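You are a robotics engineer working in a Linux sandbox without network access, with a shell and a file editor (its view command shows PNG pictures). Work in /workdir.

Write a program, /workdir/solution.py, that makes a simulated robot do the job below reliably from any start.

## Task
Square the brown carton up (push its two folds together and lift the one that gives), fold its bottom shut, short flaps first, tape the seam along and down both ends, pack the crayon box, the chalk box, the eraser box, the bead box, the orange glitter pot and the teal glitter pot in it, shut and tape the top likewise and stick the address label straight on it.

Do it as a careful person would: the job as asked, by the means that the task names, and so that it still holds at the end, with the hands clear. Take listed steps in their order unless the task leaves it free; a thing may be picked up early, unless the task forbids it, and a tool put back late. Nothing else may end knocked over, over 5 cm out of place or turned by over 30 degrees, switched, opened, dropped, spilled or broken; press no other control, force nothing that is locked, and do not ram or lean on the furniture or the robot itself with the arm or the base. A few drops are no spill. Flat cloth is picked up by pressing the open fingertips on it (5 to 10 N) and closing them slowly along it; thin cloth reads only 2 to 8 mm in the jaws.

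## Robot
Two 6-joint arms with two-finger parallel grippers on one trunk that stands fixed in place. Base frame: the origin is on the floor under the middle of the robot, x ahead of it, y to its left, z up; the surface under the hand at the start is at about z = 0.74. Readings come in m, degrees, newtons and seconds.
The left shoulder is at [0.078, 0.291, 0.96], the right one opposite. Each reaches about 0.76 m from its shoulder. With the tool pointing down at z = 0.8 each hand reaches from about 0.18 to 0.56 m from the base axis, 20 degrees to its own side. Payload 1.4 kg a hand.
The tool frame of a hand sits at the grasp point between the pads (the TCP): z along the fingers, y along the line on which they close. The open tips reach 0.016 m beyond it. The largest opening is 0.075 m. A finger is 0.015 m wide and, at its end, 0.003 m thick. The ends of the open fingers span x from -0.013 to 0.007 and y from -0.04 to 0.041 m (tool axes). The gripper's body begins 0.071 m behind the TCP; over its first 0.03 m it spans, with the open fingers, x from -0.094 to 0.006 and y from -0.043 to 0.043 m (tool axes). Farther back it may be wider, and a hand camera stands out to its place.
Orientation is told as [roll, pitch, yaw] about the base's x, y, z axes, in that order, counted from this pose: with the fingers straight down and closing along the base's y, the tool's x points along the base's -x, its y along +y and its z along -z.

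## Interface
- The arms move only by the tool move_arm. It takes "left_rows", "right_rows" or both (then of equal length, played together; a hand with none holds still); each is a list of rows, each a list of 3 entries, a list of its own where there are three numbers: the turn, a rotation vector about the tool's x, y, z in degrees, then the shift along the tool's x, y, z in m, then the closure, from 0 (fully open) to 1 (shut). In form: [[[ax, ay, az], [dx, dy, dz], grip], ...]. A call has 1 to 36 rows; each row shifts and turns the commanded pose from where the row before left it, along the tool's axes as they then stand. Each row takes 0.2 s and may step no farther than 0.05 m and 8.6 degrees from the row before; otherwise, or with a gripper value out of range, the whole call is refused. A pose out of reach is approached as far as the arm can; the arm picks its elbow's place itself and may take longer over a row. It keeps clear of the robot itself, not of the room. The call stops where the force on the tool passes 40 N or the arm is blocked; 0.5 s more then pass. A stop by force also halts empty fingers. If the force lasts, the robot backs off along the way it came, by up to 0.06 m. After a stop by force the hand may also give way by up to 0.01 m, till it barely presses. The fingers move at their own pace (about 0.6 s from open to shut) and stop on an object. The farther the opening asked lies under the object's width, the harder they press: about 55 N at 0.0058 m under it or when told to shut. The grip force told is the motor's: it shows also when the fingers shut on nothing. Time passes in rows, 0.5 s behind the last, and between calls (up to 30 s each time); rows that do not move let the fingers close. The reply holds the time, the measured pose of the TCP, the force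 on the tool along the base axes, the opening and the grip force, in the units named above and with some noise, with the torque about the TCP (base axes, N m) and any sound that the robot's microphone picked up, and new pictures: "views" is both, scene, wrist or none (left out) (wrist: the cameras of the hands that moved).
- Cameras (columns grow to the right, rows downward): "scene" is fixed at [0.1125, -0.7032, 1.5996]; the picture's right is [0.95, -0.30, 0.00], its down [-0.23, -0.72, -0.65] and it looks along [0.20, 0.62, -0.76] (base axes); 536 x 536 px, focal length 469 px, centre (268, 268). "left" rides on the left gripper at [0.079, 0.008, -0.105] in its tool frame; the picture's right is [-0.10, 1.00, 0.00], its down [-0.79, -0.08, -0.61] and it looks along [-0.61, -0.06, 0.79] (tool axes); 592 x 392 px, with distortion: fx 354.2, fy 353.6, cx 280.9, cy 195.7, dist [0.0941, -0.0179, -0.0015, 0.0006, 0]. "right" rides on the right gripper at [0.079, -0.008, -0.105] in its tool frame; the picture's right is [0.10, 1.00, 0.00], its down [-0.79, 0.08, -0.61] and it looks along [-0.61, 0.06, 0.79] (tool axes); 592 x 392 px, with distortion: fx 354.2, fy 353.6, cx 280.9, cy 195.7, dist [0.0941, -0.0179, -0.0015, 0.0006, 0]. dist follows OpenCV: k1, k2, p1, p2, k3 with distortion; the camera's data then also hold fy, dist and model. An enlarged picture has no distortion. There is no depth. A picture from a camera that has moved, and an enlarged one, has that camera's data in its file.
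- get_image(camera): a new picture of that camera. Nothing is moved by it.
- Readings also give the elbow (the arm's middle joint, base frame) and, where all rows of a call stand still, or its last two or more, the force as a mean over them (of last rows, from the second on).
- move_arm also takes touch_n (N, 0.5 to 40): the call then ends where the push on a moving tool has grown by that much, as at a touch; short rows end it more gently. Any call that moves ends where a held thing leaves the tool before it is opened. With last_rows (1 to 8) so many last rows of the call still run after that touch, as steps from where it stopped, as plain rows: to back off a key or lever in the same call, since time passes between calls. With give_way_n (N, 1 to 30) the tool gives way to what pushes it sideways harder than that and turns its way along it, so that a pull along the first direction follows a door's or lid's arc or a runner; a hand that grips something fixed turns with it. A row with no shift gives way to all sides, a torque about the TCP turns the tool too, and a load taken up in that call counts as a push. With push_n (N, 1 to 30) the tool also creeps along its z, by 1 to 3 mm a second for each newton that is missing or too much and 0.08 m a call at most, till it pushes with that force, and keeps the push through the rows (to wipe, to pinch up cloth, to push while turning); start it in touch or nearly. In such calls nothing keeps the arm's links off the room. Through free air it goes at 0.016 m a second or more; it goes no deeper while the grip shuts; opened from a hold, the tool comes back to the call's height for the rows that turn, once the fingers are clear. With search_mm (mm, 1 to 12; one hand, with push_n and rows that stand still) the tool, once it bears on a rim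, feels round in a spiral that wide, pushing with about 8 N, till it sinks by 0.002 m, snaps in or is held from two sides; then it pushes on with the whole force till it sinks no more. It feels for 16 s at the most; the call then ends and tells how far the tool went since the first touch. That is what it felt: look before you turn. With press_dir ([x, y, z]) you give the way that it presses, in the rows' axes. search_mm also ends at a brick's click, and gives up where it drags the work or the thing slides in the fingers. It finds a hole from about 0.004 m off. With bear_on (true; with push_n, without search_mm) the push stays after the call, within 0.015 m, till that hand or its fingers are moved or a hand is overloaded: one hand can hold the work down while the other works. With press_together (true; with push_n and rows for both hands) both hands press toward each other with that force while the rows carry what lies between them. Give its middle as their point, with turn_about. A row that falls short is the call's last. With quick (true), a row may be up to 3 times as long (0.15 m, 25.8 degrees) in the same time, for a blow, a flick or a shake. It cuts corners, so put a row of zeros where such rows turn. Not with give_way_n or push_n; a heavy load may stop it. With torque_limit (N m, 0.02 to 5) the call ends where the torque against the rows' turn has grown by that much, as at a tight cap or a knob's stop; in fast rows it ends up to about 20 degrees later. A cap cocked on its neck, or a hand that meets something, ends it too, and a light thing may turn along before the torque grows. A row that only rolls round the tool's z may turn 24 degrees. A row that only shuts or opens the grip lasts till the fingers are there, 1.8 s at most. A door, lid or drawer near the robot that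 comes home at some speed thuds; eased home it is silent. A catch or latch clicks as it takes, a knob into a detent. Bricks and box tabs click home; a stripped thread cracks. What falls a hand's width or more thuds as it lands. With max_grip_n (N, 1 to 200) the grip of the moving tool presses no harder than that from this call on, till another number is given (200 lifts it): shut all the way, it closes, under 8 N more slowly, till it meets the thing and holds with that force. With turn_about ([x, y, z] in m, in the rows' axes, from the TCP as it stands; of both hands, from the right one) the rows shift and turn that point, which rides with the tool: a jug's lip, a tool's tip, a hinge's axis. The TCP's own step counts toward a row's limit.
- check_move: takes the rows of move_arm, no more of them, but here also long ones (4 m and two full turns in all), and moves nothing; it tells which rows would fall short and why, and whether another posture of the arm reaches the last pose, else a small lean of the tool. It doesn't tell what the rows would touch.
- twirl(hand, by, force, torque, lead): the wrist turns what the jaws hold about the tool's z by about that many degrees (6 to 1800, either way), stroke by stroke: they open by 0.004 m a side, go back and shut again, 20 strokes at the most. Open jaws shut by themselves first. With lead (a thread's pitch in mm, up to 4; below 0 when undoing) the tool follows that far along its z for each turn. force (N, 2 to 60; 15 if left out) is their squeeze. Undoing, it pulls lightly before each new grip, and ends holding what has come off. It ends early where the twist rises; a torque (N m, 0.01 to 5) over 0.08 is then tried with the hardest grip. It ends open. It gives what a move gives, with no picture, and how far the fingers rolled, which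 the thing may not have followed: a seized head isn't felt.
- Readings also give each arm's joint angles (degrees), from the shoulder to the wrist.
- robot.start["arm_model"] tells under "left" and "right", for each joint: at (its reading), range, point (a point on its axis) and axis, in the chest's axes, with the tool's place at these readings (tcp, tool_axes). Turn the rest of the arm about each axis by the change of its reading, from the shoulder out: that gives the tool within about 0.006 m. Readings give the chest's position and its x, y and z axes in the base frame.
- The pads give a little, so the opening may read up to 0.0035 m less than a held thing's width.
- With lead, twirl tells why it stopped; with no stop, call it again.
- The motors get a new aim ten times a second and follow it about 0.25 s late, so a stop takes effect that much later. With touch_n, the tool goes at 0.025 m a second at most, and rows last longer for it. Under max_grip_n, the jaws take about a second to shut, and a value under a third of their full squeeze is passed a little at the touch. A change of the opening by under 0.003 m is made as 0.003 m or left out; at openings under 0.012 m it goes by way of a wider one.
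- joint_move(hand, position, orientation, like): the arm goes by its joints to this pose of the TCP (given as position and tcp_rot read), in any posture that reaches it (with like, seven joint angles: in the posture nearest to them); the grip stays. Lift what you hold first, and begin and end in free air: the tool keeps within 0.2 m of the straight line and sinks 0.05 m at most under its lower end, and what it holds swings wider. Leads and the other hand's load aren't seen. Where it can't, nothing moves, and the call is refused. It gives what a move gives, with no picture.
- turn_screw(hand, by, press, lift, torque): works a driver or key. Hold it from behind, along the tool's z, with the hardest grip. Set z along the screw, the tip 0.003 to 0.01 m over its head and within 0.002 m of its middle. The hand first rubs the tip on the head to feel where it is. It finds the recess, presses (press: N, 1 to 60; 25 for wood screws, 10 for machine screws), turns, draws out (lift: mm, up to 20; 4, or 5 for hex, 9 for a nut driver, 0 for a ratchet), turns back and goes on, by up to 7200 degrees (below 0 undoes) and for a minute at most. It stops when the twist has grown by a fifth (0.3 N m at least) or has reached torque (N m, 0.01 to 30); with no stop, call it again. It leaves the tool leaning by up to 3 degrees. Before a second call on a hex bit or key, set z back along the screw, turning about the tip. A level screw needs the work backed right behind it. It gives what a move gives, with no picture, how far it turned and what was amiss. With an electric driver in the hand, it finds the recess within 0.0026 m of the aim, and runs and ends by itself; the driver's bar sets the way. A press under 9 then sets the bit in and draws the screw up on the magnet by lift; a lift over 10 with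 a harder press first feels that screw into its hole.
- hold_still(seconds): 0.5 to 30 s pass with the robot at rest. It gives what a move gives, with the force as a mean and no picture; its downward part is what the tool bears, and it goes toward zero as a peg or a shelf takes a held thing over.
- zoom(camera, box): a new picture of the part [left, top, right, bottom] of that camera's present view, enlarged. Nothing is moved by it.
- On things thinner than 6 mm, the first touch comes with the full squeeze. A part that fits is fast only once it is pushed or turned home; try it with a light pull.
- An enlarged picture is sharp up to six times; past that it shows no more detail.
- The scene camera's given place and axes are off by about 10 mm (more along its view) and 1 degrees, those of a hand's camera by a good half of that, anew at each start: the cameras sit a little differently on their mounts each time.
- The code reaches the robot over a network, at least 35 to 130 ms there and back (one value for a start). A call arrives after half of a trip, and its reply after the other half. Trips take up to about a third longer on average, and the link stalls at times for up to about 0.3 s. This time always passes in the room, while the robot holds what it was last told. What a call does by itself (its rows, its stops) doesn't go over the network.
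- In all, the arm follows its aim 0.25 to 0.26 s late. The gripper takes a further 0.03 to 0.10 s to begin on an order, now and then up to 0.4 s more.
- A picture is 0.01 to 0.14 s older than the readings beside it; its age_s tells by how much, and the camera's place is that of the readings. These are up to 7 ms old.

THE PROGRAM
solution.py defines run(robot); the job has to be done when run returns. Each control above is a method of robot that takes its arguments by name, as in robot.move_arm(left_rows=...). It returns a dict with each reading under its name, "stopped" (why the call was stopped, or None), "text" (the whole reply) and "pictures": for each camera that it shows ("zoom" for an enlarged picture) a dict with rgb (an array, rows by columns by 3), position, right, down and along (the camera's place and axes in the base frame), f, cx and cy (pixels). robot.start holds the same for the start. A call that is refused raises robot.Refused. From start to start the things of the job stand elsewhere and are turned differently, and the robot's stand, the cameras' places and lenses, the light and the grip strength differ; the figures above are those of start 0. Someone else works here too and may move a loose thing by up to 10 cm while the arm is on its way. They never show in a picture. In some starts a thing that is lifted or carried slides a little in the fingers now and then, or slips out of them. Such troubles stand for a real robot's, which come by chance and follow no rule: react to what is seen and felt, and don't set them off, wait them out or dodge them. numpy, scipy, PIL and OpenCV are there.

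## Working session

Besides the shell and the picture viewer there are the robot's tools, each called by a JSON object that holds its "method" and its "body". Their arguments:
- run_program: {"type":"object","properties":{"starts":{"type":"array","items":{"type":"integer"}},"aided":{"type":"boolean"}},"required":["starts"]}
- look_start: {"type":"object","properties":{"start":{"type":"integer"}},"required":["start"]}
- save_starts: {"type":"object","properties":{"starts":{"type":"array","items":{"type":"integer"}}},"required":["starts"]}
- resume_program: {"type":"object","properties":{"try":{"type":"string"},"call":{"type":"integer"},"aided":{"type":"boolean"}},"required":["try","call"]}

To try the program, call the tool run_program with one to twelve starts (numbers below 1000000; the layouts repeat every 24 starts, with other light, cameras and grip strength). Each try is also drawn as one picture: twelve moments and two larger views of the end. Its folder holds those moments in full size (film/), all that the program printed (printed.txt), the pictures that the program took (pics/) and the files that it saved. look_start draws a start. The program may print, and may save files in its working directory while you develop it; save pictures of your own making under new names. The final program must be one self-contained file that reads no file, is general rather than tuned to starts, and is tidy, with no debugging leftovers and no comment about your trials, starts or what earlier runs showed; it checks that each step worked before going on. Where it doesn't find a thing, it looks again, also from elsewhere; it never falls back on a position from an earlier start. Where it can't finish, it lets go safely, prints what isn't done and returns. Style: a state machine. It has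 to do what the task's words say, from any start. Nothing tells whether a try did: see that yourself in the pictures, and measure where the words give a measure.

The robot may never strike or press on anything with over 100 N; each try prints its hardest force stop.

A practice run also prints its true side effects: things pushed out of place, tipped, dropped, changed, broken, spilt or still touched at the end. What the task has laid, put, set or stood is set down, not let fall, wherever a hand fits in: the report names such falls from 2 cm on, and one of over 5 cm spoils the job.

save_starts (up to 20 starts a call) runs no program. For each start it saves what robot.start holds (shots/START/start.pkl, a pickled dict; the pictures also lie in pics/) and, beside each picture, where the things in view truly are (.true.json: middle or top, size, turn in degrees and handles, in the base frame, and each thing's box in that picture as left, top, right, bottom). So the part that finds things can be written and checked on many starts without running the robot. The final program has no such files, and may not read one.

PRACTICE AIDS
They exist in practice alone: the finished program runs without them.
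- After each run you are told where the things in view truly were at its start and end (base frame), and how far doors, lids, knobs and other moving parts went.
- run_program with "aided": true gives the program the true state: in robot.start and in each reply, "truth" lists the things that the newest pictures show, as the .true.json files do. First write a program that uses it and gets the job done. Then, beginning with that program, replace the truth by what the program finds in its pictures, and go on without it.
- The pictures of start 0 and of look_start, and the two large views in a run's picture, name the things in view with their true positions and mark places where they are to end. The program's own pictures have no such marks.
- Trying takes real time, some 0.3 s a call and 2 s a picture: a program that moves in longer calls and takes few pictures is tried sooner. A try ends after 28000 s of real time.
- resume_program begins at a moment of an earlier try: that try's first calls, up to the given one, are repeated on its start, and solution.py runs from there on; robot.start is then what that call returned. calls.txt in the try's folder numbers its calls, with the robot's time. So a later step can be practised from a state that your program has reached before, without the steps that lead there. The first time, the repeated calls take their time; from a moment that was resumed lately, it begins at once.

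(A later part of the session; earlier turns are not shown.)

{"method": "run_program", "body": {"starts": [73,76,79,83,87,89,90,92,95,98,118,135], "aided": true}}

```text
start 73: the program ran to its end; ended at 2409 s after 1320 calls; force stops 0; side effects: none; picture: runs/147_start73/film.png
truly, at the start (base frame, m): brown carton middle [0.44, 0.002, 0.742], turned -26.0 degrees; crayon box middle [0.404, 0.368, 0.75], turned -170.0 degrees; brown carton inside top [0.423, -0.033, 0.818], turned -26.0 degrees; chalk box middle [0.745, 0.254, 0.752], turned -130.0 degrees; eraser box middle [0.515, 0.347, 0.754], turned -71.0 degrees; bead box middle [0.466, 0.203, 0.755], turned 23.0 degrees; orange glitter pot middle [0.365, 0.236, 0.761], turned -97.0 degrees; teal glitter pot middle [0.307, 0.358, 0.761], turned 37.0 degrees; address label middle [0.484, -0.483, 0.815], turned -86.0 degrees; brown carton left bottom flap middle [0.378, -0.056, 0.748], turned to 0.0 degrees (shut 90.0, open 0.0); brown carton front bottom flap middle [0.403, -0.073, 0.742], turned to 0.0 degrees (shut 90.0, open 0.0); brown carton left wall middle [0.413, 0.016, 0.748], turned to 2.0 degrees (shut 90.0, open 0.0); brown carton left top flap middle [0.448, 0.087, 0.748], turned to 0.0 degrees (shut 90.0, open 0.0); brown carton back bottom flap middle [0.538, -0.139, 0.751], turned to 0.0 degrees (shut 90.0, open 0.0); brown carton front top flap middle [0.477, 0.078, 0.742], turned to 0.0 degrees (shut 90.0, open 0.0); red tape gun middle [0.483, -0.25, 0.769], turned -2.0 degrees
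truly, at the end (base frame, m): brown carton middle [0.45, -0.112, 0.787], turned 148.0 degrees; address label middle [0.477, -0.067, 0.835], turned 57.0 degrees; label feeder middle [0.51, -0.481, 0.777], turned -86.0 degrees
truly, parts that move: brown carton left bottom flap turns from 90 (shut) to 0 (open) degrees: 0 at the start, -1.5 to 107.7 on the way, 89.7 at the end; brown carton front bottom flap turns from 90 (shut) to 0 (open) degrees: 0 at the start, -1.4 to 90.3 on the way, 90 at the end; brown carton left wall turns from 90 (shut) to 0 (open) degrees: 2 at the start, 2 to 128.9 on the way, 87.7 at the end; brown carton left top flap turns from 90 (shut) to 0 (open) degrees: 0 at the start, -4.3 to 110.5 on the way, 89.8 at the end; brown carton back bottom flap turns from 90 (shut) to 0 (open) degrees: 0 at the start, -7 to 90.3 on the way, 90 at the end; brown carton front top flap turns from 90 (shut) to 0 (open) degrees: 0 at the start, 0 to 90.3 on the way, 90.1 at the end; brown carton back top flap turns from 90 (shut) to 0 (open) degrees: 0 at the start, -0.1 to 90.3 on the way, 90.1 at the end; brown carton back wall turns from 90 (shut) to 0 (open) degrees: 178 at the start, 51.1 to 178 on the way, 92.3 at the end
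make_room: the bead box is not held
tape: the roller does not get over the edge
tape: the roller does not get over the edge
state None todo 0

start 76: the program ran to its end; ended at 2174 s after 1157 calls; force stops 0; side effects: none; picture: runs/147_start76/film.png
truly, at the start (base frame, m): brown carton middle [0.461, 0.031, 0.742], turned -108.0 degrees; crayon box middle [0.526, 0.485, 0.75], turned -61.0 degrees; brown carton inside top [0.423, 0.043, 0.818], turned -108.0 degrees; chalk box middle [0.666, 0.34, 0.752], turned -46.0 degrees; eraser box middle [0.505, 0.237, 0.754], turned -136.0 degrees; bead box middle [0.605, 0.2, 0.755], turned 74.0 degrees; orange glitter pot middle [0.409, 0.222, 0.761], turned -4.0 degrees; teal glitter pot middle [0.52, 0.334, 0.761], turned 72.0 degrees; address label middle [0.372, -0.466, 0.815], turned -71.0 degrees; brown carton back bottom flap middle [0.335, -0.086, 0.751], turned to 0.0 degrees (shut 90.0, open 0.0); brown carton front bottom flap middle [0.381, 0.057, 0.742], turned to 0.0 degrees (shut 90.0, open 0.0); brown carton back wall middle [0.415, -0.112, 0.751], turned to 178.0 degrees (shut 90.0, open 0.0); brown carton left bottom flap middle [0.394, 0.084, 0.748], turned to 0.0 degrees (shut 90.0, open 0.0); brown carton left wall middle [0.47, 0.059, 0.748], turned to 2.0 degrees (shut 90.0, open 0.0); brown carton back top flap middle [0.495, -0.138, 0.751], turned to 0.0 degrees (shut 90.0, open 0.0); brown carton front top flap middle [0.541, 0.005, 0.742], turned to 0.0 degrees (shut 90.0, open 0.0)
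truly, at the end (base frame, m): brown carton middle [0.428, -0.109, 0.787], turned 140.0 degrees; address label middle [0.456, -0.066, 0.835], turned -127.0 degrees; label feeder middle [0.396, -0.457, 0.777], turned -71.0 degrees
truly, parts that move: brown carton back bottom flap turns from 90 (shut) to 0 (open) degrees: 0 at the start, -5.2 to 90.3 on the way, 90 at the end; brown carton front bottom flap turns from 90 (shut) to 0 (open) degrees: 0 at the start, -1.5 to 90.3 on the way, 90 at the end; brown carton back wall turns from 90 (shut) to 0 (open) degrees: 178 at the start, 50.9 to 178 on the way, 92.6 at the end; brown carton left bottom flap turns from 90 (shut) to 0 (open) degrees: 0 at the start, -0.2 to 104.5 on the way, 89.7 at the end; brown carton left wall turns from 90 (shut) to 0 (open) degrees: 2 at the start, 2 to 129.1 on the way, 87.4 at the end; brown carton back top flap turns from 90 (shut) to 0 (open) degrees: 0 at the start, -1.1 to 90.3 on the way, 90.3 at the end; brown carton front top flap turns from 90 (shut) to 0 (open) degrees: 0 at the start, 0 to 90.3 on the way, 90.2 at the end; brown carton left top flap turns from 90 (shut) to 0 (open) degrees: 0 at the start, -2.7 to 110.5 on the way, 90 at the end
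fold: the left flap does not go down
fold: the left flap has slipped from under the finger
pack: the chalk box is not held
state None todo 0

start 79: the program ran to its end; ended at 1523 s after 789 calls; force stops 0; side effects: none; picture: runs/147_start79/film.png
truly, at the start (base frame, m): brown carton middle [0.514, 0.111, 0.742], turned -87.0 degrees; crayon box middle [0.58, 0.316, 0.75], turned 96.0 degrees; chalk box middle [0.539, 0.462, 0.752], turned -57.0 degrees; eraser box middle [0.657, 0.217, 0.754], turned -85.0 degrees; bead box middle [0.454, 0.309, 0.755], turned 95.0 degrees; orange glitter pot middle [0.365, 0.376, 0.761], turned -142.0 degrees; teal glitter pot middle [0.731, 0.396, 0.761], turned 64.0 degrees; brown carton back bottom flap middle [0.439, -0.043, 0.751], turned to 0.0 degrees (shut 90.0, open 0.0); brown carton right bottom flap middle [0.445, -0.073, 0.744], turned to -0.0 degrees (shut 90.0, open 0.0); brown carton left bottom flap middle [0.433, 0.137, 0.748], turned to 0.0 degrees (shut 90.0, open 0.0); brown carton front bottom flap middle [0.431, 0.106, 0.742], turned to 0.0 degrees (shut 90.0, open 0.0); brown carton left wall middle [0.513, 0.141, 0.748], turned to 2.0 degrees (shut 90.0, open 0.0); brown carton back wall middle [0.523, -0.039, 0.751], turned to 178.0 degrees (shut 90.0, open 0.0); red tape gun middle [0.484, -0.213, 0.769], turned 9.0 degrees; brown carton left top flap middle [0.592, 0.146, 0.748], turned to 0.0 degrees (shut 90.0, open 0.0); brown carton front top flap middle [0.598, 0.116, 0.742], turned to 0.0 degrees (shut 90.0, open 0.0)
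truly, at the end (base frame, m): brown carton middle [0.431, -0.121, 0.861], turned -32.0 degrees; crayon box middle [0.461, 0.414, 0.75], turned 161.0 degrees; brown carton inside top [0.472, -0.056, 0.901], turned -32.0 degrees; chalk box middle [0.539, 0.462, 0.752], turned -57.0 degrees; eraser box middle [0.606, 0.552, 0.754], turned 22.0 degrees; bead box middle [0.601, 0.371, 0.755], turned 158.0 degrees; orange glitter pot middle [0.365, 0.376, 0.761], turned -142.0 degrees; teal glitter pot middle [0.731, 0.396, 0.761], turned 64.0 degrees; address label middle [0.458, -0.418, 0.815], turned -70.0 degrees; red tape gun middle [0.334, -0.64, 0.769], turned 19.0 degrees; label feeder middle [0.482, -0.409, 0.777], turned -70.0 degrees
truly, parts that move: brown carton back bottom flap turns from 90 (shut) to 0 (open) degrees: 0 at the start, -5.9 to 90.3 on the way, 90.3 at the end; brown carton right bottom flap turns from 90 (shut) to 0 (open) degrees: -0 at the start, -1.5 to 122.4 on the way, 90 at the end; brown carton left bottom flap turns from 90 (shut) to 0 (open) degrees: 0 at the start, -0.4 to 109 on the way, 90 at the end; brown carton front bottom flap turns from 90 (shut) to 0 (open) degrees: 0 at the start, -1.2 to 90.3 on the way, 90.1 at the end; brown carton left wall turns from 90 (shut) to 0 (open) degrees: 2 at the start, 2 to 129.4 on the way, 88.1 at the end; brown carton back wall turns from 90 (shut) to 0 (open) degrees: 178 at the start, 50.6 to 178 on the way, 91.9 at the end; brown carton left top flap turns from 90 (shut) to 0 (open) degrees: 0 at the start, 0 to 1.6 on the way, 0.7 at the end; brown carton front top flap turns from 90 (shut) to 0 (open) degrees: 0 at the start, 0 to 1.6 on the way, 1.6 at the end
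loop ('tape', 10)
state tape todo 10

start 83: the program ran to its end; ended at 1842 s after 990 calls; force stops 0; side effects: none; picture: runs/147_start83/film.png
truly, at the start (base frame, m): brown carton middle [0.503, 0.026, 0.742], turned -91.0 degrees; crayon box middle [0.52, 0.219, 0.75], turned -169.0 degrees; brown carton inside top [0.463, 0.026, 0.818], turned -91.0 degrees; chalk box middle [0.577, 0.345, 0.752], turned 80.0 degrees; eraser box middle [0.742, 0.299, 0.754], turned -5.0 degrees; bead box middle [0.739, 0.138, 0.755], turned -77.0 degrees; orange glitter pot middle [0.4, 0.392, 0.761], turned 123.0 degrees; teal glitter pot middle [0.654, 0.186, 0.761], turned 140.0 degrees; address label middle [0.608, -0.517, 0.815], turned -61.0 degrees; brown carton back bottom flap middle [0.416, -0.123, 0.751], turned to 0.0 degrees (shut 90.0, open 0.0); brown carton front bottom flap middle [0.419, 0.027, 0.742], turned to 0.0 degrees (shut 90.0, open 0.0); brown carton left bottom flap middle [0.423, 0.057, 0.748], turned to 0.0 degrees (shut 90.0, open 0.0); brown carton back wall middle [0.5, -0.124, 0.751], turned to 178.0 degrees (shut 90.0, open 0.0); brown carton left wall middle [0.503, 0.056, 0.748], turned to 2.0 degrees (shut 90.0, open 0.0); brown carton back top flap middle [0.584, -0.126, 0.751], turned to 0.0 degrees (shut 90.0, open 0.0); brown carton front top flap middle [0.586, 0.024, 0.742], turned to 0.0 degrees (shut 90.0, open 0.0)
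truly, at the end (base frame, m): brown carton middle [0.534, -0.143, 0.787], turned -179.0 degrees; address label middle [0.529, -0.091, 0.836], turned 90.0 degrees
truly, parts that move: brown carton back bottom flap turns from 90 (shut) to 0 (open) degrees: 0 at the start, -8.3 to 90.3 on the way, 90 at the end; brown carton front bottom flap turns from 90 (shut) to 0 (open) degrees: 0 at the start, -1.5 to 90.3 on the way, 90 at the end; brown carton left bottom flap turns from 90 (shut) to 0 (open) degrees: 0 at the start, -0.1 to 103.9 on the way, 89.7 at the end; brown carton back wall turns from 90 (shut) to 0 (open) degrees: 178 at the start, 51.7 to 178 on the way, 91.6 at the end; brown carton left wall turns from 90 (shut) to 0 (open) degrees: 2 at the start, 2 to 128.3 on the way, 88.4 at the end; brown carton back top flap turns from 90 (shut) to 0 (open) degrees: 0 at the start, -0.6 to 90.3 on the way, 90.2 at the end; brown carton front top flap turns from 90 (shut) to 0 (open) degrees: 0 at the start, 0 to 90.3 on the way, 90.2 at the end; brown carton left top flap turns from 90 (shut) to 0 (open) degrees: 0 at the start, -3.7 to 111 on the way, 89.9 at the end
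state None todo 0

start 87: the program ran to its end; ended at 1268 s after 671 calls; force stops 0; side effects: none; picture: runs/147_start87/film.png
truly, at the start (base frame, m): brown carton middle [0.486, 0.097, 0.742], turned -68.0 degrees; crayon box middle [0.431, 0.292, 0.75], turned 148.0 degrees; brown carton inside top [0.449, 0.082, 0.818], turned -68.0 degrees; chalk box middle [0.42, 0.403, 0.752], turned 29.0 degrees; eraser box middle [0.698, 0.063, 0.754], turned -58.0 degrees; bead box middle [0.679, 0.424, 0.755], turned -85.0 degrees; orange glitter pot middle [0.713, 0.181, 0.761], turned -163.0 degrees; teal glitter pot middle [0.614, 0.332, 0.761], turned 126.0 degrees; address label middle [0.467, -0.446, 0.815], turned -110.0 degrees; brown carton front bottom flap middle [0.408, 0.065, 0.742], turned to 0.0 degrees (shut 90.0, open 0.0); brown carton left bottom flap middle [0.401, 0.095, 0.748], turned to 0.0 degrees (shut 90.0, open 0.0); brown carton back bottom flap middle [0.466, -0.073, 0.751], turned to 0.0 degrees (shut 90.0, open 0.0); brown carton right bottom flap middle [0.481, -0.1, 0.744], turned to -0.0 degrees (shut 90.0, open 0.0); brown carton left wall middle [0.474, 0.125, 0.748], turned to 2.0 degrees (shut 90.0, open 0.0); brown carton back wall middle [0.543, -0.041, 0.751], turned to 178.0 degrees (shut 90.0, open 0.0); red tape gun middle [0.527, -0.244, 0.769], turned 1.0 degrees
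truly, at the end (base frame, m): brown carton middle [0.441, -0.106, 0.861], turned -34.0 degrees; crayon box middle [0.54, 0.406, 0.75], turned -138.0 degrees; brown carton inside top [0.485, -0.043, 0.901], turned -34.0 degrees; chalk box middle [0.42, 0.403, 0.752], turned 29.0 degrees; eraser box middle [0.698, 0.063, 0.754], turned -58.0 degrees; bead box middle [0.679, 0.424, 0.755], turned -85.0 degrees; orange glitter pot middle [0.713, 0.181, 0.761], turned -163.0 degrees; teal glitter pot middle [0.614, 0.332, 0.761], turned 126.0 degrees; address label middle [0.467, -0.446, 0.815], turned -110.0 degrees; red tape gun middle [0.371, -0.636, 0.769], turned 18.0 degrees; label feeder middle [0.492, -0.455, 0.777], turned -110.0 degrees
truly, parts that move: brown carton front bottom flap turns from 90 (shut) to 0 (open) degrees: 0 at the start, -1.3 to 90.3 on the way, 90 at the end; brown carton left bottom flap turns from 90 (shut) to 0 (open) degrees: 0 at the start, 0 to 106 on the way, 89.7 at the end; brown carton back bottom flap turns from 90 (shut) to 0 (open) degrees: 0 at the start, -5.9 to 90.3 on the way, 90 at the end; brown carton right bottom flap turns from 90 (shut) to 0 (open) degrees: -0 at the start, -1.2 to 124.7 on the way, 89.7 at the end; brown carton left wall turns from 90 (shut) to 0 (open) degrees: 2 at the start, 2 to 127.4 on the way, 88 at the end; brown carton back wall turns from 90 (shut) to 0 (open) degrees: 178 at the start, 52.6 to 178 on the way, 92 at the end; brown carton left top flap turns from 90 (shut) to 0 (open) degrees: 0 at the start, 0 to 1.5 on the way, 0.6 at the end; brown carton front top flap turns from 90 (shut) to 0 (open) degrees: 0 at the start, 0 to 0.7 on the way, 0.7 at the end
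tape: the roller does not get over the edge
tape: the roller does not get over the edge
tape: the tape does not unwind
tape: the roller does not get over the edge
loop ('tape', 10)
state tape todo 10

start 89: the program ran to its end; ended at 2027 s after 1084 calls; force stops 0; side effects: none; picture: runs/147_start89/film.png
truly, at the start (base frame, m): brown carton middle [0.477, 0.149, 0.742], turned -80.0 degrees; crayon box middle [0.633, 0.484, 0.75], turned -71.0 degrees; brown carton inside top [0.438, 0.142, 0.818], turned -80.0 degrees; chalk box middle [0.479, 0.43, 0.752], turned 157.0 degrees; eraser box middle [0.731, 0.28, 0.754], turned -61.0 degrees; bead box middle [0.498, 0.554, 0.755], turned 47.0 degrees; orange glitter pot middle [0.759, 0.502, 0.761], turned -142.0 degrees; teal glitter pot middle [0.58, 0.362, 0.761], turned -72.0 degrees; address label middle [0.518, -0.378, 0.815], turned -65.0 degrees; brown carton back bottom flap middle [0.422, -0.014, 0.751], turned to 0.0 degrees (shut 90.0, open 0.0); brown carton right bottom flap middle [0.431, -0.043, 0.744], turned to -0.0 degrees (shut 90.0, open 0.0); brown carton left bottom flap middle [0.393, 0.164, 0.748], turned to 0.0 degrees (shut 90.0, open 0.0); brown carton front bottom flap middle [0.395, 0.134, 0.742], turned to 0.0 degrees (shut 90.0, open 0.0); brown carton left wall middle [0.472, 0.178, 0.748], turned to 2.0 degrees (shut 90.0, open 0.0); brown carton back wall middle [0.504, 0.001, 0.751], turned to 178.0 degrees (shut 90.0, open 0.0); brown carton left top flap middle [0.551, 0.193, 0.748], turned to 0.0 degrees (shut 90.0, open 0.0)
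truly, at the end (base frame, m): brown carton middle [0.432, -0.096, 0.787], turned 141.0 degrees; address label middle [0.459, -0.065, 0.835], turned 51.0 degrees
truly, parts that move: brown carton back bottom flap turns from 90 (shut) to 0 (open) degrees: 0 at the start, -5.8 to 90.3 on the way, 90 at the end; brown carton right bottom flap turns from 90 (shut) to 0 (open) degrees: -0 at the start, -2.2 to 110.1 on the way, 89.7 at the end; brown carton left bottom flap turns from 90 (shut) to 0 (open) degrees: 0 at the start, 0 to 105.6 on the way, 89.7 at the end; brown carton front bottom flap turns from 90 (shut) to 0 (open) degrees: 0 at the start, -1.7 to 90.3 on the way, 90 at the end; brown carton left wall turns from 90 (shut) to 0 (open) degrees: 2 at the start, 2 to 128.4 on the way, 87.4 at the end; brown carton back wall turns from 90 (shut) to 0 (open) degrees: 178 at the start, 51.6 to 178 on the way, 92.6 at the end; brown carton left top flap turns from 90 (shut) to 0 (open) degrees: 0 at the start, -2.9 to 103.8 on the way, 89.9 at the end; brown carton back top flap turns from 90 (shut) to 0 (open) degrees: 0 at the start, -0.2 to 90.3 on the way, 90.2 at the end
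state None todo 0

start 90: the program ran to its end; ended at 1978 s after 1070 calls; force stops 0; side effects: none; picture: runs/147_start90/film.png
truly, at the start (base frame, m): brown carton middle [0.464, 0.15, 0.742], turned -8.0 degrees; crayon box middle [0.468, 0.338, 0.75], turned -11.0 degrees; brown carton inside top [0.458, 0.111, 0.818], turned -8.0 degrees; chalk box middle [0.468, 0.459, 0.752], turned -4.0 degrees; eraser box middle [0.6, 0.408, 0.754], turned 75.0 degrees; bead box middle [0.555, 0.532, 0.755], turned -163.0 degrees; orange glitter pot middle [0.695, 0.482, 0.761], turned -119.0 degrees; teal glitter pot middle [0.341, 0.496, 0.761], turned -155.0 degrees; address label middle [0.447, -0.364, 0.815], turned -122.0 degrees; brown carton left bottom flap middle [0.423, 0.075, 0.748], turned to 0.0 degrees (shut 90.0, open 0.0); brown carton front bottom flap middle [0.452, 0.067, 0.742], turned to 0.0 degrees (shut 90.0, open 0.0); brown carton left top flap middle [0.445, 0.234, 0.748], turned to 0.0 degrees (shut 90.0, open 0.0); brown carton left wall middle [0.434, 0.154, 0.748], turned to 2.0 degrees (shut 90.0, open 0.0); brown carton front top flap middle [0.476, 0.233, 0.742], turned to 0.0 degrees (shut 90.0, open 0.0); brown carton back bottom flap middle [0.601, 0.046, 0.751], turned to 0.0 degrees (shut 90.0, open 0.0); brown carton back wall middle [0.612, 0.129, 0.751], turned to 178.0 degrees (shut 90.0, open 0.0)
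truly, at the end (base frame, m): brown carton middle [0.463, -0.022, 0.787], turned 153.0 degrees; brown carton inside top [0.497, 0.046, 0.748], turned 153.0 degrees; address label middle [0.484, 0.014, 0.835], turned -125.0 degrees
truly, parts that move: brown carton left bottom flap turns from 90 (shut) to 0 (open) degrees: 0 at the start, 0 to 110.5 on the way, 89.7 at the end; brown carton front bottom flap turns from 90 (shut) to 0 (open) degrees: 0 at the start, -0.9 to 90.3 on the way, 90 at the end; brown carton left top flap turns from 90 (shut) to 0 (open) degrees: 0 at the start, 0 to 101.7 on the way, 89.8 at the end; brown carton left wall turns from 90 (shut) to 0 (open) degrees: 2 at the start, 2 to 130.3 on the way, 87.8 at the end; brown carton front top flap turns from 90 (shut) to 0 (open) degrees: 0 at the start, 0 to 90.3 on the way, 90.1 at the end; brown carton back bottom flap turns from 90 (shut) to 0 (open) degrees: 0 at the start, -5.4 to 90.3 on the way, 90 at the end; brown carton back wall turns from 90 (shut) to 0 (open) degrees: 178 at the start, 49.7 to 178 on the way, 92.2 at the end; brown carton back top flap turns from 90 (shut) to 0 (open) degrees: 0 at the start, -0.6 to 90.3 on the way, 90.1 at the end
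state None todo 0

start 92: the program ran to its end; ended at 1344 s after 652 calls; force stops 0; side effects: none; picture: runs/147_start92/film.png
truly, at the start (base frame, m): brown carton middle [0.449, 0.183, 0.742], turned -94.0 degrees; crayon box middle [0.656, 0.129, 0.75], turned -149.0 degrees; brown carton inside top [0.41, 0.186, 0.818], turned -94.0 degrees; chalk box middle [0.447, 0.497, 0.752], turned 168.0 degrees; eraser box middle [0.711, 0.475, 0.754], turned 12.0 degrees; bead box middle [0.717, 0.337, 0.755], turned -44.0 degrees; orange glitter pot middle [0.597, 0.428, 0.761], turned 89.0 degrees; teal glitter pot middle [0.428, 0.37, 0.761], turned -137.0 degrees; address label middle [0.55, -0.353, 0.815], turned -74.0 degrees; brown carton back bottom flap middle [0.355, 0.039, 0.751], turned to 0.0 degrees (shut 90.0, open 0.0); brown carton back wall middle [0.439, 0.033, 0.751], turned to 178.0 degrees (shut 90.0, open 0.0); brown carton left bottom flap middle [0.372, 0.219, 0.748], turned to 0.0 degrees (shut 90.0, open 0.0); brown carton front bottom flap middle [0.366, 0.189, 0.742], turned to 0.0 degrees (shut 90.0, open 0.0); brown carton left wall middle [0.451, 0.213, 0.748], turned to 2.0 degrees (shut 90.0, open 0.0); brown carton back top flap middle [0.522, 0.028, 0.751], turned to 0.0 degrees (shut 90.0, open 0.0); red tape gun middle [0.478, -0.164, 0.769], turned 2.0 degrees
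truly, at the end (base frame, m): brown carton middle [0.431, -0.104, 0.787], turned 141.0 degrees; crayon box middle [0.498, -0.095, 0.757], turned 145.0 degrees; brown carton inside top [0.479, -0.045, 0.748], turned 141.0 degrees; chalk box middle [0.447, 0.497, 0.752], turned 168.0 degrees; eraser box middle [0.711, 0.475, 0.754], turned 12.0 degrees; bead box middle [0.717, 0.337, 0.755], turned -44.0 degrees; orange glitter pot middle [0.597, 0.428, 0.761], turned 89.0 degrees; teal glitter pot middle [0.428, 0.401, 0.761], turned -150.0 degrees; address label middle [0.55, -0.353, 0.815], turned -74.0 degrees; red tape gun middle [0.357, -0.545, 0.769], turned 34.0 degrees
truly, parts that move: brown carton back bottom flap turns from 90 (shut) to 0 (open) degrees: 0 at the start, -5 to 90.3 on the way, 90.1 at the end; brown carton back wall turns from 90 (shut) to 0 (open) degrees: 178 at the start, 50.8 to 178 on the way, 92.6 at the end; brown carton left bottom flap turns from 90 (shut) to 0 (open) degrees: 0 at the start, 0 to 105.5 on the way, 89.8 at the end; brown carton front bottom flap turns from 90 (shut) to 0 (open) degrees: 0 at the start, -0.4 to 90.3 on the way, 90.1 at the end; brown carton left wall turns from 90 (shut) to 0 (open) degrees: 2 at the start, 2 to 129.2 on the way, 87.4 at the end; brown carton back top flap turns from 90 (shut) to 0 (open) degrees: 0 at the start, -2 to 2.5 on the way, -0.4 at the end; brown carton left top flap turns from 90 (shut) to 0 (open) degrees: 0 at the start, -3.6 to 1.5 on the way, -1.4 at the end; brown carton front top flap turns from 90 (shut) to 0 (open) degrees: 0 at the start, 0 to 1.5 on the way, 1 at the end
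fold: the left flap has slipped from under the finger
loop ('pack', 9)
state pack todo 9

start 95: the program ran to its end; ended at 1171 s after 608 calls; force stops 0; side effects: none; picture: runs/147_start95/film.png
truly, at the start (base frame, m): brown carton middle [0.396, 0.118, 0.742], turned -117.0 degrees; crayon box middle [0.343, 0.309, 0.75], turned -21.0 degrees; brown carton inside top [0.361, 0.137, 0.818], turned -117.0 degrees; chalk box middle [0.306, 0.458, 0.752], turned -102.0 degrees; eraser box middle [0.476, 0.301, 0.754], turned -12.0 degrees; bead box middle [0.549, 0.515, 0.755], turned -74.0 degrees; orange glitter pot middle [0.482, 0.408, 0.761], turned 38.0 degrees; teal glitter pot middle [0.68, 0.425, 0.761], turned -162.0 degrees; address label middle [0.438, -0.362, 0.815], turned -81.0 degrees; brown carton back bottom flap middle [0.253, 0.024, 0.751], turned to 0.0 degrees (shut 90.0, open 0.0); brown carton back wall middle [0.327, -0.015, 0.751], turned to 178.0 degrees (shut 90.0, open 0.0); brown carton front bottom flap middle [0.322, 0.157, 0.742], turned to 0.0 degrees (shut 90.0, open 0.0); brown carton back top flap middle [0.402, -0.053, 0.751], turned to 0.0 degrees (shut 90.0, open 0.0); brown carton left bottom flap middle [0.339, 0.182, 0.748], turned to 0.0 degrees (shut 90.0, open 0.0); brown carton left wall middle [0.41, 0.145, 0.748], turned to 2.0 degrees (shut 90.0, open 0.0); brown carton front top flap middle [0.471, 0.08, 0.742], turned to 0.0 degrees (shut 90.0, open 0.0)
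truly, at the end (base frame, m): brown carton middle [0.428, -0.106, 0.787], turned 142.0 degrees; crayon box middle [0.493, -0.09, 0.757], turned -40.0 degrees; brown carton inside top [0.475, -0.046, 0.748], turned 142.0 degrees; chalk box middle [0.306, 0.458, 0.752], turned -102.0 degrees; eraser box middle [0.552, 0.379, 0.754], turned -21.0 degrees; bead box middle [0.549, 0.515, 0.755], turned -74.0 degrees; orange glitter pot middle [0.482, 0.408, 0.761], turned 38.0 degrees; teal glitter pot middle [0.68, 0.425, 0.761], turned -162.0 degrees; address label middle [0.438, -0.362, 0.815], turned -81.0 degrees; red tape gun middle [0.269, -0.524, 0.769], turned 20.0 degrees
truly, parts that move: brown carton back bottom flap turns from 90 (shut) to 0 (open) degrees: 0 at the start, -5.1 to 90.3 on the way, 90.2 at the end; brown carton back wall turns from 90 (shut) to 0 (open) degrees: 178 at the start, 51.2 to 178 on the way, 92 at the end; brown carton front bottom flap turns from 90 (shut) to 0 (open) degrees: 0 at the start, -1.5 to 90.3 on the way, 90.1 at the end; brown carton back top flap turns from 90 (shut) to 0 (open) degrees: 0 at the start, -0.2 to 1.7 on the way, 0.1 at the end; brown carton left bottom flap turns from 90 (shut) to 0 (open) degrees: 0 at the start, -0.1 to 101.3 on the way, 89.9 at the end; brown carton left wall turns from 90 (shut) to 0 (open) degrees: 2 at the start, 2 to 128.8 on the way, 88 at the end; brown carton front top flap turns from 90 (shut) to 0 (open) degrees: 0 at the start, 0 to 1.7 on the way, 1 at the end; brown carton left top flap turns from 90 (shut) to 0 (open) degrees: 0 at the start, -2.6 to 2.2 on the way, -1.4 at the end
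loop ('pack', 9)
state pack todo 9

start 98: the program ran to its end; ended at 2046 s after 1056 calls; force stops 0; side effects: mailing label is still touched; picture: runs/147_start98/film.png
truly, at the start (base frame, m): brown carton middle [0.333, 0.212, 0.742], turned -61.0 degrees; crayon box middle [0.295, 0.417, 0.75], turned -59.0 degrees; brown carton inside top [0.299, 0.193, 0.818], turned -61.0 degrees; chalk box middle [0.506, 0.414, 0.752], turned 155.0 degrees; eraser box middle [0.546, 0.533, 0.754], turned 162.0 degrees; bead box middle [0.392, 0.407, 0.755], turned -84.0 degrees; orange glitter pot middle [0.451, 0.524, 0.761], turned 104.0 degrees; teal glitter pot middle [0.529, 0.222, 0.761], turned -93.0 degrees; address label middle [0.281, -0.347, 0.815], turned -81.0 degrees; brown carton back bottom flap middle [0.332, 0.04, 0.751], turned to 0.0 degrees (shut 90.0, open 0.0); brown carton back wall middle [0.405, 0.08, 0.751], turned to 178.0 degrees (shut 90.0, open 0.0); brown carton front bottom flap middle [0.26, 0.172, 0.742], turned to 0.0 degrees (shut 90.0, open 0.0); brown carton left bottom flap middle [0.249, 0.2, 0.748], turned to 0.0 degrees (shut 90.0, open 0.0); brown carton left top flap middle [0.389, 0.277, 0.748], turned to 0.0 degrees (shut 90.0, open 0.0); brown carton left wall middle [0.319, 0.238, 0.748], turned to 2.0 degrees (shut 90.0, open 0.0); brown carton front top flap middle [0.407, 0.252, 0.742], turned to 0.0 degrees (shut 90.0, open 0.0)
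truly, at the end (base frame, m): brown carton middle [0.441, -0.119, 0.787], turned 145.0 degrees; address label middle [0.156, -0.649, 0.904], turned -64.0 degrees; red tape gun middle [0.225, -0.546, 0.769], turned 18.0 degrees; label feeder middle [0.306, -0.342, 0.777], turned -82.0 degrees
truly, parts that move: brown carton back bottom flap turns from 90 (shut) to 0 (open) degrees: 0 at the start, -5.6 to 90.3 on the way, 90 at the end; brown carton back wall turns from 90 (shut) to 0 (open) degrees: 178 at the start, 51.2 to 178 on the way, 92.3 at the end; brown carton front bottom flap turns from 90 (shut) to 0 (open) degrees: 0 at the start, -1.1 to 90.3 on the way, 90 at the end; brown carton left bottom flap turns from 90 (shut) to 0 (open) degrees: 0 at the start, -0.1 to 106.7 on the way, 89.7 at the end; brown carton left top flap turns from 90 (shut) to 0 (open) degrees: 0 at the start, -4 to 111 on the way, 89.9 at the end; brown carton left wall turns from 90 (shut) to 0 (open) degrees: 2 at the start, 2 to 128.8 on the way, 87.7 at the end; brown carton front top flap turns from 90 (shut) to 0 (open) degrees: 0 at the start, -0.1 to 90.3 on the way, 90.2 at the end; brown carton back top flap turns from 90 (shut) to 0 (open) degrees: 0 at the start, -0.6 to 90.3 on the way, 90.2 at the end
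tape: the roller does not get over the edge
stick_label: the right arm cannot reach
stick_label: the right arm cannot reach
stick_label: the right arm cannot reach
stick_label: the right arm cannot reach
state stick_label todo 2

start 118: the program ran to its end; ended at 383 s after 212 calls; force stops 0; side effects: none; picture: runs/147_start118/film.png
truly, at the start (base frame, m): brown carton middle [0.411, 0.023, 0.742], turned -109.0 degrees; crayon box middle [0.459, 0.219, 0.75], turned 38.0 degrees; brown carton inside top [0.374, 0.036, 0.818], turned -109.0 degrees; chalk box middle [0.29, 0.252, 0.752], turned 98.0 degrees; eraser box middle [0.62, -0.012, 0.754], turned -28.0 degrees; bead box middle [0.423, 0.423, 0.755], turned -64.0 degrees; orange glitter pot middle [0.586, 0.153, 0.761], turned 126.0 degrees; teal glitter pot middle [0.464, 0.338, 0.761], turned -162.0 degrees; address label middle [0.481, -0.508, 0.815], turned -113.0 degrees; brown carton back bottom flap middle [0.284, -0.092, 0.751], turned to 0.0 degrees (shut 90.0, open 0.0); brown carton back wall middle [0.363, -0.119, 0.751], turned to 178.0 degrees (shut 90.0, open 0.0); brown carton right bottom flap middle [0.278, -0.122, 0.744], turned to -0.0 degrees (shut 90.0, open 0.0); brown carton right wall middle [0.354, -0.147, 0.744], turned to 2.0 degrees (shut 90.0, open 0.0); brown carton left bottom flap middle [0.345, 0.077, 0.748], turned to 0.0 degrees (shut 90.0, open 0.0); brown carton front bottom flap middle [0.332, 0.05, 0.742], turned to 0.0 degrees (shut 90.0, open 0.0); brown carton back top flap middle [0.443, -0.145, 0.751], turned to 0.0 degrees (shut 90.0, open 0.0)
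truly, at the end (base frame, m): brown carton middle [0.411, 0.023, 0.742], turned -109.0 degrees; crayon box middle [0.459, 0.219, 0.75], turned 38.0 degrees; brown carton inside top [0.374, 0.036, 0.818], turned -109.0 degrees; chalk box middle [0.29, 0.252, 0.752], turned 98.0 degrees; eraser box middle [0.62, -0.012, 0.754], turned -28.0 degrees; bead box middle [0.423, 0.423, 0.755], turned -64.0 degrees; orange glitter pot middle [0.586, 0.153, 0.761], turned 126.0 degrees; teal glitter pot middle [0.464, 0.338, 0.761], turned -162.0 degrees; address label middle [0.481, -0.508, 0.815], turned -113.0 degrees; label feeder middle [0.505, -0.518, 0.777], turned -113.0 degrees
truly, parts that move: brown carton back bottom flap turns from 90 (shut) to 0 (open) degrees: 0 at the start, 0 to 0 on the way, 0 at the end; brown carton back wall turns from 90 (shut) to 0 (open) degrees: 178 at the start, 178 to 178 on the way, 178 at the end; brown carton right bottom flap turns from 90 (shut) to 0 (open) degrees: -0 at the start, -0 to -0 on the way, -0 at the end; brown carton right wall turns from 90 (shut) to 0 (open) degrees: 2 at the start, 2 to 2 on the way, 2 at the end; brown carton left bottom flap turns from 90 (shut) to 0 (open) degrees: 0 at the start, 0 to 0 on the way, 0 at the end; brown carton front bottom flap turns from 90 (shut) to 0 (open) degrees: 0 at the start, 0 to 0 on the way, 0 at the end; brown carton back top flap turns from 90 (shut) to 0 (open) degrees: 0 at the start, 0 to 0 on the way, 0 at the end; brown carton right top flap turns from 90 (shut) to 0 (open) degrees: -0 at the start, -0 to -0 on the way, -0 at the end
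survey: not to be seen: card
survey: not to be seen: card
survey: not to be seen: card
survey: not to be seen: card
loop ('survey', 10)
state survey todo 10

start 135: the program ran to its end; ended at 500 s after 277 calls; force stops 0; side effects: mailing gun on the floor; picture: runs/147_start135/film.png
truly, at the start (base frame, m): brown carton middle [0.486, 0.097, 0.742], turned -68.0 degrees; crayon box middle [0.431, 0.292, 0.75], turned 148.0 degrees; brown carton inside top [0.449, 0.082, 0.818], turned -68.0 degrees; chalk box middle [0.42, 0.403, 0.752], turned 29.0 degrees; eraser box middle [0.698, 0.063, 0.754], turned -58.0 degrees; bead box middle [0.679, 0.424, 0.755], turned -85.0 degrees; orange glitter pot middle [0.713, 0.181, 0.761], turned -163.0 degrees; teal glitter pot middle [0.614, 0.332, 0.761], turned 126.0 degrees; address label middle [0.467, -0.446, 0.815], turned -110.0 degrees; brown carton back bottom flap middle [0.466, -0.073, 0.751], turned to 0.0 degrees (shut 90.0, open 0.0); brown carton left bottom flap middle [0.401, 0.095, 0.748], turned to 0.0 degrees (shut 90.0, open 0.0); brown carton left wall middle [0.474, 0.125, 0.748], turned to 2.0 degrees (shut 90.0, open 0.0); brown carton front bottom flap middle [0.408, 0.065, 0.742], turned to 0.0 degrees (shut 90.0, open 0.0); brown carton back wall middle [0.543, -0.041, 0.751], turned to 178.0 degrees (shut 90.0, open 0.0); brown carton left top flap middle [0.548, 0.155, 0.748], turned to 0.0 degrees (shut 90.0, open 0.0); red tape gun middle [0.527, -0.244, 0.769], turned 1.0 degrees
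truly, at the end (base frame, m): brown carton middle [0.486, 0.097, 0.742], turned -68.0 degrees; crayon box middle [0.431, 0.292, 0.75], turned 148.0 degrees; brown carton inside top [0.449, 0.082, 0.818], turned -68.0 degrees; chalk box middle [0.42, 0.403, 0.752], turned 29.0 degrees; eraser box middle [0.698, 0.063, 0.754], turned -58.0 degrees; bead box middle [0.679, 0.424, 0.755], turned -85.0 degrees; orange glitter pot middle [0.713, 0.181, 0.761], turned -163.0 degrees; teal glitter pot middle [0.614, 0.332, 0.761], turned 126.0 degrees; address label middle [0.467, -0.446, 0.815], turned -110.0 degrees; label feeder middle [0.492, -0.455, 0.777], turned -110.0 degrees
truly, parts that move: brown carton back bottom flap turns from 90 (shut) to 0 (open) degrees: 0 at the start, 0 to 0 on the way, 0 at the end; brown carton left bottom flap turns from 90 (shut) to 0 (open) degrees: 0 at the start, 0 to 0 on the way, 0 at the end; brown carton left wall turns from 90 (shut) to 0 (open) degrees: 2 at the start, 2 to 2 on the way, 2 at the end; brown carton front bottom flap turns from 90 (shut) to 0 (open) degrees: 0 at the start, 0 to 0 on the way, 0 at the end; brown carton back wall turns from 90 (shut) to 0 (open) degrees: 178 at the start, 178 to 178 on the way, 178 at the end; brown carton left top flap turns from 90 (shut) to 0 (open) degrees: 0 at the start, 0 to 0 on the way, 0 at the end; brown carton back top flap turns from 90 (shut) to 0 (open) degrees: 0 at the start, 0 to 0 on the way, 0 at the end; brown carton front top flap turns from 90 (shut) to 0 (open) degrees: 0 at the start, 0 to 0 on the way, 0 at the end
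shift_gun: the gun is not to be seen
shift_gun: the gun is not to be seen
shift_gun: the gun is not to be seen
shift_gun: the gun is not to be seen
shift_gun: the gun is not to be seen
state shift_gun todo 11
```

```bash
cd /workdir; cp -r src tmp/src_147; cat dev/devlib.py | head -120; ls runs/147_start79 | head -30
```

```text
# ======== development harness
import base64, pickle, time, traceback, zlib, inspect
np.set_printoptions(precision=3, suppress=True, linewidth=220)
LOG = open('log.txt', 'w')
TROUBLES = []
def log(*a):
    if a and isinstance(a[0], str) and a[0] == 'TROUBLE':
        TROUBLES.append(a); arms('trouble'); snap('trouble', None if 'carton' in SPY.job.body.things else vec(.45, 0, .8), .35)
    print(*a, file=LOG, flush=True)
def where(e):
    return '@' + '>'.join('%s:%d' % (f.name, f.lineno) for f in traceback.extract_tb(e.__traceback__)[1:]) if isinstance(e, Trouble) else traceback.format_exc()
RESUME = None
class Spy:
    def __init__(self, robot, calls=0):
        self._r = robot; self.start = robot.start; self.Refused = robot.Refused; self.calls = calls; self.truth = {}; self.clock = robot.start.get('clock', 0); self.job = None; self.verbose = False; self.last = robot.start
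        self.note(robot.start)
    def note(self, r):
        self.clock = r.get('clock', self.clock)
        for t in r.get('truth') or []:
            self.truth[t['name']] = dict(t, call=self.calls)
        if 'left_position' in r: self.last = r
    def __getattr__(self, name):
        f = getattr(self._r, name)
        def call(**k):
            r = f(**k); self.calls += 1; self.note(r)
            extra = [l for l in r['text'].split('\n') if name not in ('zoom', 'get_image') and not l.startswith(('left_', 'right_', 'chest', 'clock', 'left joints allow', 'right joints allow', 'truth', 'stops so far'))]
            if r['stopped'] or extra: log('  #%d t%.0f %s !!' % (self.calls, self.clock, name), r['stopped'] or '', ' ; '.join(extra)[:300])
            return r
        return call
SPY = None
def arms(tag='', hands=HANDS):
    b = SPY.job.body
    log('#%d t%.0f %s' % (SPY.calls, SPY.clock, tag), ' | '.join('%s %s e%s r%s f%s w%.0f F%.0f L%s' % (h[0], ints(1000 * b.arms[h].tip), ints(1000 * (b.arms[h].tip - b.arms[h].aimed @ TIP)), ints(rotvec(b.arms[h].pose.R @ b.arms[h].aimed.R.T)), ints(b.arms[h].felt), 1000*b.arms[h].width, norm(SPY.last[h+'_wrist_force']), ints(10*b.arms[h].lead[1:4])) for h in hands))
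def ints(v):
    return '(' + ','.join('%d' % round(x) for x in v) + ')'
def carton_truth():
    s = ''; T = SPY.truth
    for n, t in sorted(T.items(), key=lambda kv: kv[0].split()[::-1]):
        if n.startswith('brown carton') and 'now' in t and t['call'] >= SPY.calls - 1:
            w = n.split()[2:]; k = w[1][0]
            if k == 'w' or abs(t['now']) > 4: s += ' %s%s:%.0f' % (dict(back='K', front='F', left='L', right='R')[w[0]], k, t['now'])
    b = T.get('brown carton inside')
    return s + (' in %s %s' % (ints(1000 * vec(*b['top'])), b.get('yaw')) if b and b['call'] >= SPY.calls - 1 else '')
def keep(c, tag='', parts=(), points=()):
    im = np.clip(c.rgb, 0, 255).astype(np.uint8)[..., ::-1].copy()
    for part in parts: cv2.polylines(im, [cv2.convexHull(np.rint(16 * np.clip(c.project(part), -2000, 3000)).astype(np.int32))], True, (255, 0, 255), 1, cv2.LINE_AA, 4)
    cv2.imwrite('s%04d_%s.jpg' % (SPY.calls, str(tag).replace(' ', '_')), im, [1, 88])
def dump(cam, tag, **more):
    d = dict(rgb=cv2.imencode('.jpg', np.clip(cam.rgb, 0, 255).astype(np.uint8), [1, 96])[1], p=cam.pose.p, R=cam.pose.R, f=cam.f, c=cam.c, dist=cam.dist, call=SPY.calls, truth=SPY.truth,
             q={h: (a.q, a.errors, a.width) for h, a in SPY.job.body.arms.items()}, **{k: pack(v) for k, v in more.items()})
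    pickle.dump(d, open('d%04d_%s.pkl' % (SPY.calls, str(tag).replace(' ', '_')), 'wb'))
def true_place(name):
    t = SPY.truth.get({'gun': 'red tape gun', 'feeder': 'address label', 'card': 'leaflet'}.get(name, name))
    if not t or 'yaw' not in t: return None, ''
    P = level(*t['centre'][:2], TABLE, t['yaw'] + (90 if name in ('feeder', 'card') else 0))
    return (P @ level(-.0965, 0, 0, 0) if name == 'card' else P), ('' if t['call'] >= SPY.calls - 2 else ' old') + (' tilt %s' % t['tilt'] if t.get('tilt', 0) > 5 and name != 'card' else '')
def seen(name, fit, cameras, guess=None, doubt=None):
    if name == 'flat':
        return log('   #%d flat' % SPY.calls, ints(1000 * fit.p[:2]), round(fit.yaw, 1))
    q = 'o%.2f c%.2f s%.2f' % fit[1:]; F = fit.found
    if name == 'carton':
        log('   #%d carton' % SPY.calls, *(() if F is None else (ints(1000 * F.pose.p), round(F.pose.yaw), 'th%.0f' % F.corner, ints(F.upper))), q, '|', carton_truth())
        for k, c in enumerate(cameras): keep(c, SPY.job.state + str(k), [] if F is None else panel_corners(F)); dump(c, SPY.job.state + str(k), guess=guess, doubt={a: b for a, b in doubt.items() if a != 'board'}, found=F)
        return
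    if name == 'label':
        for c in cameras: keep(c, 'label_fit', [] if F is None else [brick((*-LABEL / 2, 0), (*LABEL / 2, 0), F)]); dump(c, 'label_fit', place=guess, found=F)
        return log('   #%d label' % SPY.calls, *(() if F is None else (ints(1000 * guess.local(F.p)), round(wrap(F.yaw - guess.yaw), 1))), q)
    T, note = true_place(name); e = ''
    if T is not None and F is not None: e = 'err %s %d%s' % (ints(1000 * (F.p - T.p)[:2]), 0 if 'pot' in name else round(wrap(F.yaw - T.yaw, 180 if name in GOODS else 360)), note)
    log('   #%d %s' % (SPY.calls, name), *(() if F is None else (ints(1000 * F.p[:2]), round(F.yaw))), q, e)
    if SPY.job.state not in ('survey', 'find_carton') or name == 'card':
        for k, c in enumerate(cameras):
            keep(c, '%s%d' % (name, k), [] if F is None else [p for l in layers_at(LOOKS[name], F) for p in l]); dump(c, '%s%d' % (name, k), found=F)
def snap(tag='', at=None, size=.26):
    job = SPY.job; C = job.body.things.get('carton')
    c = job.body.look(C.pose.p + .03 * Z if at is None else at, size); log('   #%d %s' % (SPY.calls, tag), true_pose(), carton_truth()); keep(c, tag); return c
def true_pose():
    F = true_frame(None)
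    return '' if F is None else 'T%s %d%s' % (ints(1000 * F.p), round(wrap(heading(F.R[:, 1]) - 90, 180)), '' if abs(F.R[2, 2]) > .998 else ' tilt%d' % round(np.degrees(np.arccos(abs(F.R[2, 2])))))
SNAPS = False
def dbg(t):
    if not SNAPS: return arms(t)
    b = SPY.job.body; C = b.things.get('carton'); c = b.look(C.pose.p + .03 * Z, .26); keep(c, t); F = true_frame(None)
    if F is not None and abs(F.R[2, 2]) > .9: G = level(*F.p, wrap(heading(F.R[:, 1]) - 90 + 38, 180) - 38)
    else: G = BASE
    log('#%d %s' % (SPY.calls, t), ' | '.join('%s %s e%s r%.0f f%s w%.0f' % (h[0], ints(1000 * G.local(a.tip)), ints(1000 * (a.tip - a.aimed @ TIP) @ G.R), norm(rotvec(a.pose.R @ a.aimed.R.T)), ints(a.felt @ G.R), 1000 * a.width) for h, a in b.arms.items() if norm(a.aimed.p - b.parks[h].p) > .03), true_pose(), carton_truth())
def fitlog(tag, guess, **doubt):
    c = SPY.job.body.look(guess.pose.p + .03 * Z, .26); f = locate_carton([c], guess, **{**dict(spread=.015, turn=8, shear=10, bend=(8, 15, 8, 8)), **doubt}); F = f.found
    log('   #%d %s' % (SPY.calls, tag), ints(1000 * F.pose.p), round(F.pose.yaw), 'th%.0f' % F.corner, ints(F.upper), 'o%.2f c%.2f s%.2f' % f[1:], '|', carton_truth()); keep(c, tag, panel_corners(F)); return F
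def tape_views(job, C):
    body = job.body; dump(body.look(C.pose.p + .04 * Z, .15), 'tape_top', carton=C)
    for h, x in (('left', -1), ('right', 1)):
        c = body.view(h, C.pose @ vec(x * .11, 0, .02), .22, C.pose.R @ vec(x, 0, .5)); keep(c, 'tape_' + h); dump(c, 'tape_' + h, carton=C); body.park(h)
def inside_view(job):
    C = job.carton
    for n in GOODS:
        t = SPY.truth.get(n)
        if t and PACK[n] not in job.todo and t['call'] >= SPY.calls - 1: log('      ', n, ints(1000 * C.pose.local(t['centre'])), round(wrap(t['yaw'] - C.pose.yaw, 180)), t.get('tilt'))
    if not set(PACK.values()) & set(job.todo):
        c = job.body.view('left', C.pose.p, .3); keep(c, 'inside'); dump(c, 'inside', carton=C)
def label_view(job, A, tag):
    F = A.label if tag == 'taken' else A.place if tag == 'laid' else label_place(job.carton)
    c = job.body.look(F.p, .15); keep(c, 'label_' + tag); dump(c, 'label_' + tag, place=F, hold=A.hold); t = SPY.truth.get('address label')
    if t and t['call'] == SPY.calls: log('    label', tag, ints(1000 * F.local(vec(*t['centre']))), 'yaw %.1f' % wrap(t['yaw'] + 90 - F.yaw, 180), 'tilt', t['tilt'])
def pack(o):
    if isinstance(o, tuple) and hasattr(o, '_fields'): return ('__nt__', type(o).__name__, [pack(v) for v in o])
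    if isinstance(o, dict): return {k: pack(v) for k, v in o.items()}
    if isinstance(o, list): return [pack(v) for v in o]
    if isinstance(o, tuple): return ('__t__', [pack(v) for v in o])
    if hasattr(o, '__dict__') and type(o).__name__ in globals(): return ('__o__', type(o).__name__, pack({k: v for k, v in o.__dict__.items() if k not in ('robot', 'left', 'right') and not (k == 'body' and type(o).__name__ != 'Job')}))
    return o
def checkpoint():
    job = SPY.job; job.body.scene.rgb = np.zeros(job.body.scene.rgb.shape, np.uint8)
    open('ck_%04d_%s.pkl' % (SPY.calls, job.state), 'wb').write(zlib.compress(pickle.dumps((SPY.calls, pack(job), SPY.truth))))
    log('== %s #%d t%.0f wall %.0f' % (job.state, SPY.calls, SPY.clock, time.time() - T0))
def unpack_state(o):
    if isinstance(o, dict): return {k: unpack_state(v) for k, v in o.items()}
    if isinstance(o, list): return [unpack_state(v) for v in o]
    if isinstance(o, tuple):
calls.txt
ck_0000_find_carton.pkl
ck_0025_calibrate.pkl
ck_0095_calibrate.pkl
ck_0165_survey.pkl
ck_0182_shift_gun.pkl
ck_0203_make_room.pkl
ck_0230_make_room.pkl
ck_0258_make_room.pkl
ck_0282_make_room.pkl
ck_0283_place_flat.pkl
ck_0284_square.pkl
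ck_0300_stand_up.pkl
ck_0314_true_up.pkl
ck_0332_crease.pkl
ck_0346_crease.pkl
ck_0347_centre.pkl
ck_0347_fold.pkl
ck_0414_tape.pkl
ck_0486_check_tape.pkl
ck_0505_centre.pkl
ck_0505_tape.pkl
ck_0580_check_tape.pkl
ck_0599_centre.pkl
ck_0599_tape.pkl
ck_0678_check_tape.pkl
ck_0697_centre.pkl
ck_0697_tape.pkl
ck_0770_check_tape.pkl
ck_0789_centre.pkl
```

```bash
cd /workdir; cat dev/r.sh dev/s.sh; W=150 bash dev/r.sh runs/147_start135 | tail -50
```

```text
#!/bin/bash
# dev/r.sh RUNDIR [from-call [to-call]] : short log
cd /workdir/runs/$1; python3 /workdir/dev/short.py log.txt | grep -v "heard: rip" | cut -c1-${W:-175} | awk -v a=${2:-0} -v b=${3:-99999} '{ if (match($0, /#[0-9]+/)) c=substr($0,RSTART+1,RLENGTH-1)+0; if (c>=a && c<=b) print }'
#!/bin/bash
# dev/s.sh RUNNUMBER : states and troubles of all starts of a run
cd /workdir/runs; for d in $1_*; do echo "--- $d: $(grep '^== ' $d/log.txt | awk '{printf "%s%s ", $2, $3}' | sed 's/find_carton#0 calibrate#12 //')"; grep -h "TROUBLE\|^end\|Error\|tape seen" $d/log.txt | sed 's/(the readings are from//' | cut -c1-200; grep -h '!!' $d/log.txt | grep -v "heard: rip\|heard: snap" | cut -c1-130; donedev/r.sh: line 3: cd: /workdir/runs/runs/147_start135: No such file or directory
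Traceback (most recent call last):
  File "/workdir/dev/short.py", line 2, in <module>
    s=open(sys.argv[1]).read()
      ~~~~^^^^^^^^^^^^^
FileNotFoundError: [Errno 2] No such file or directory: 'log.txt'
```

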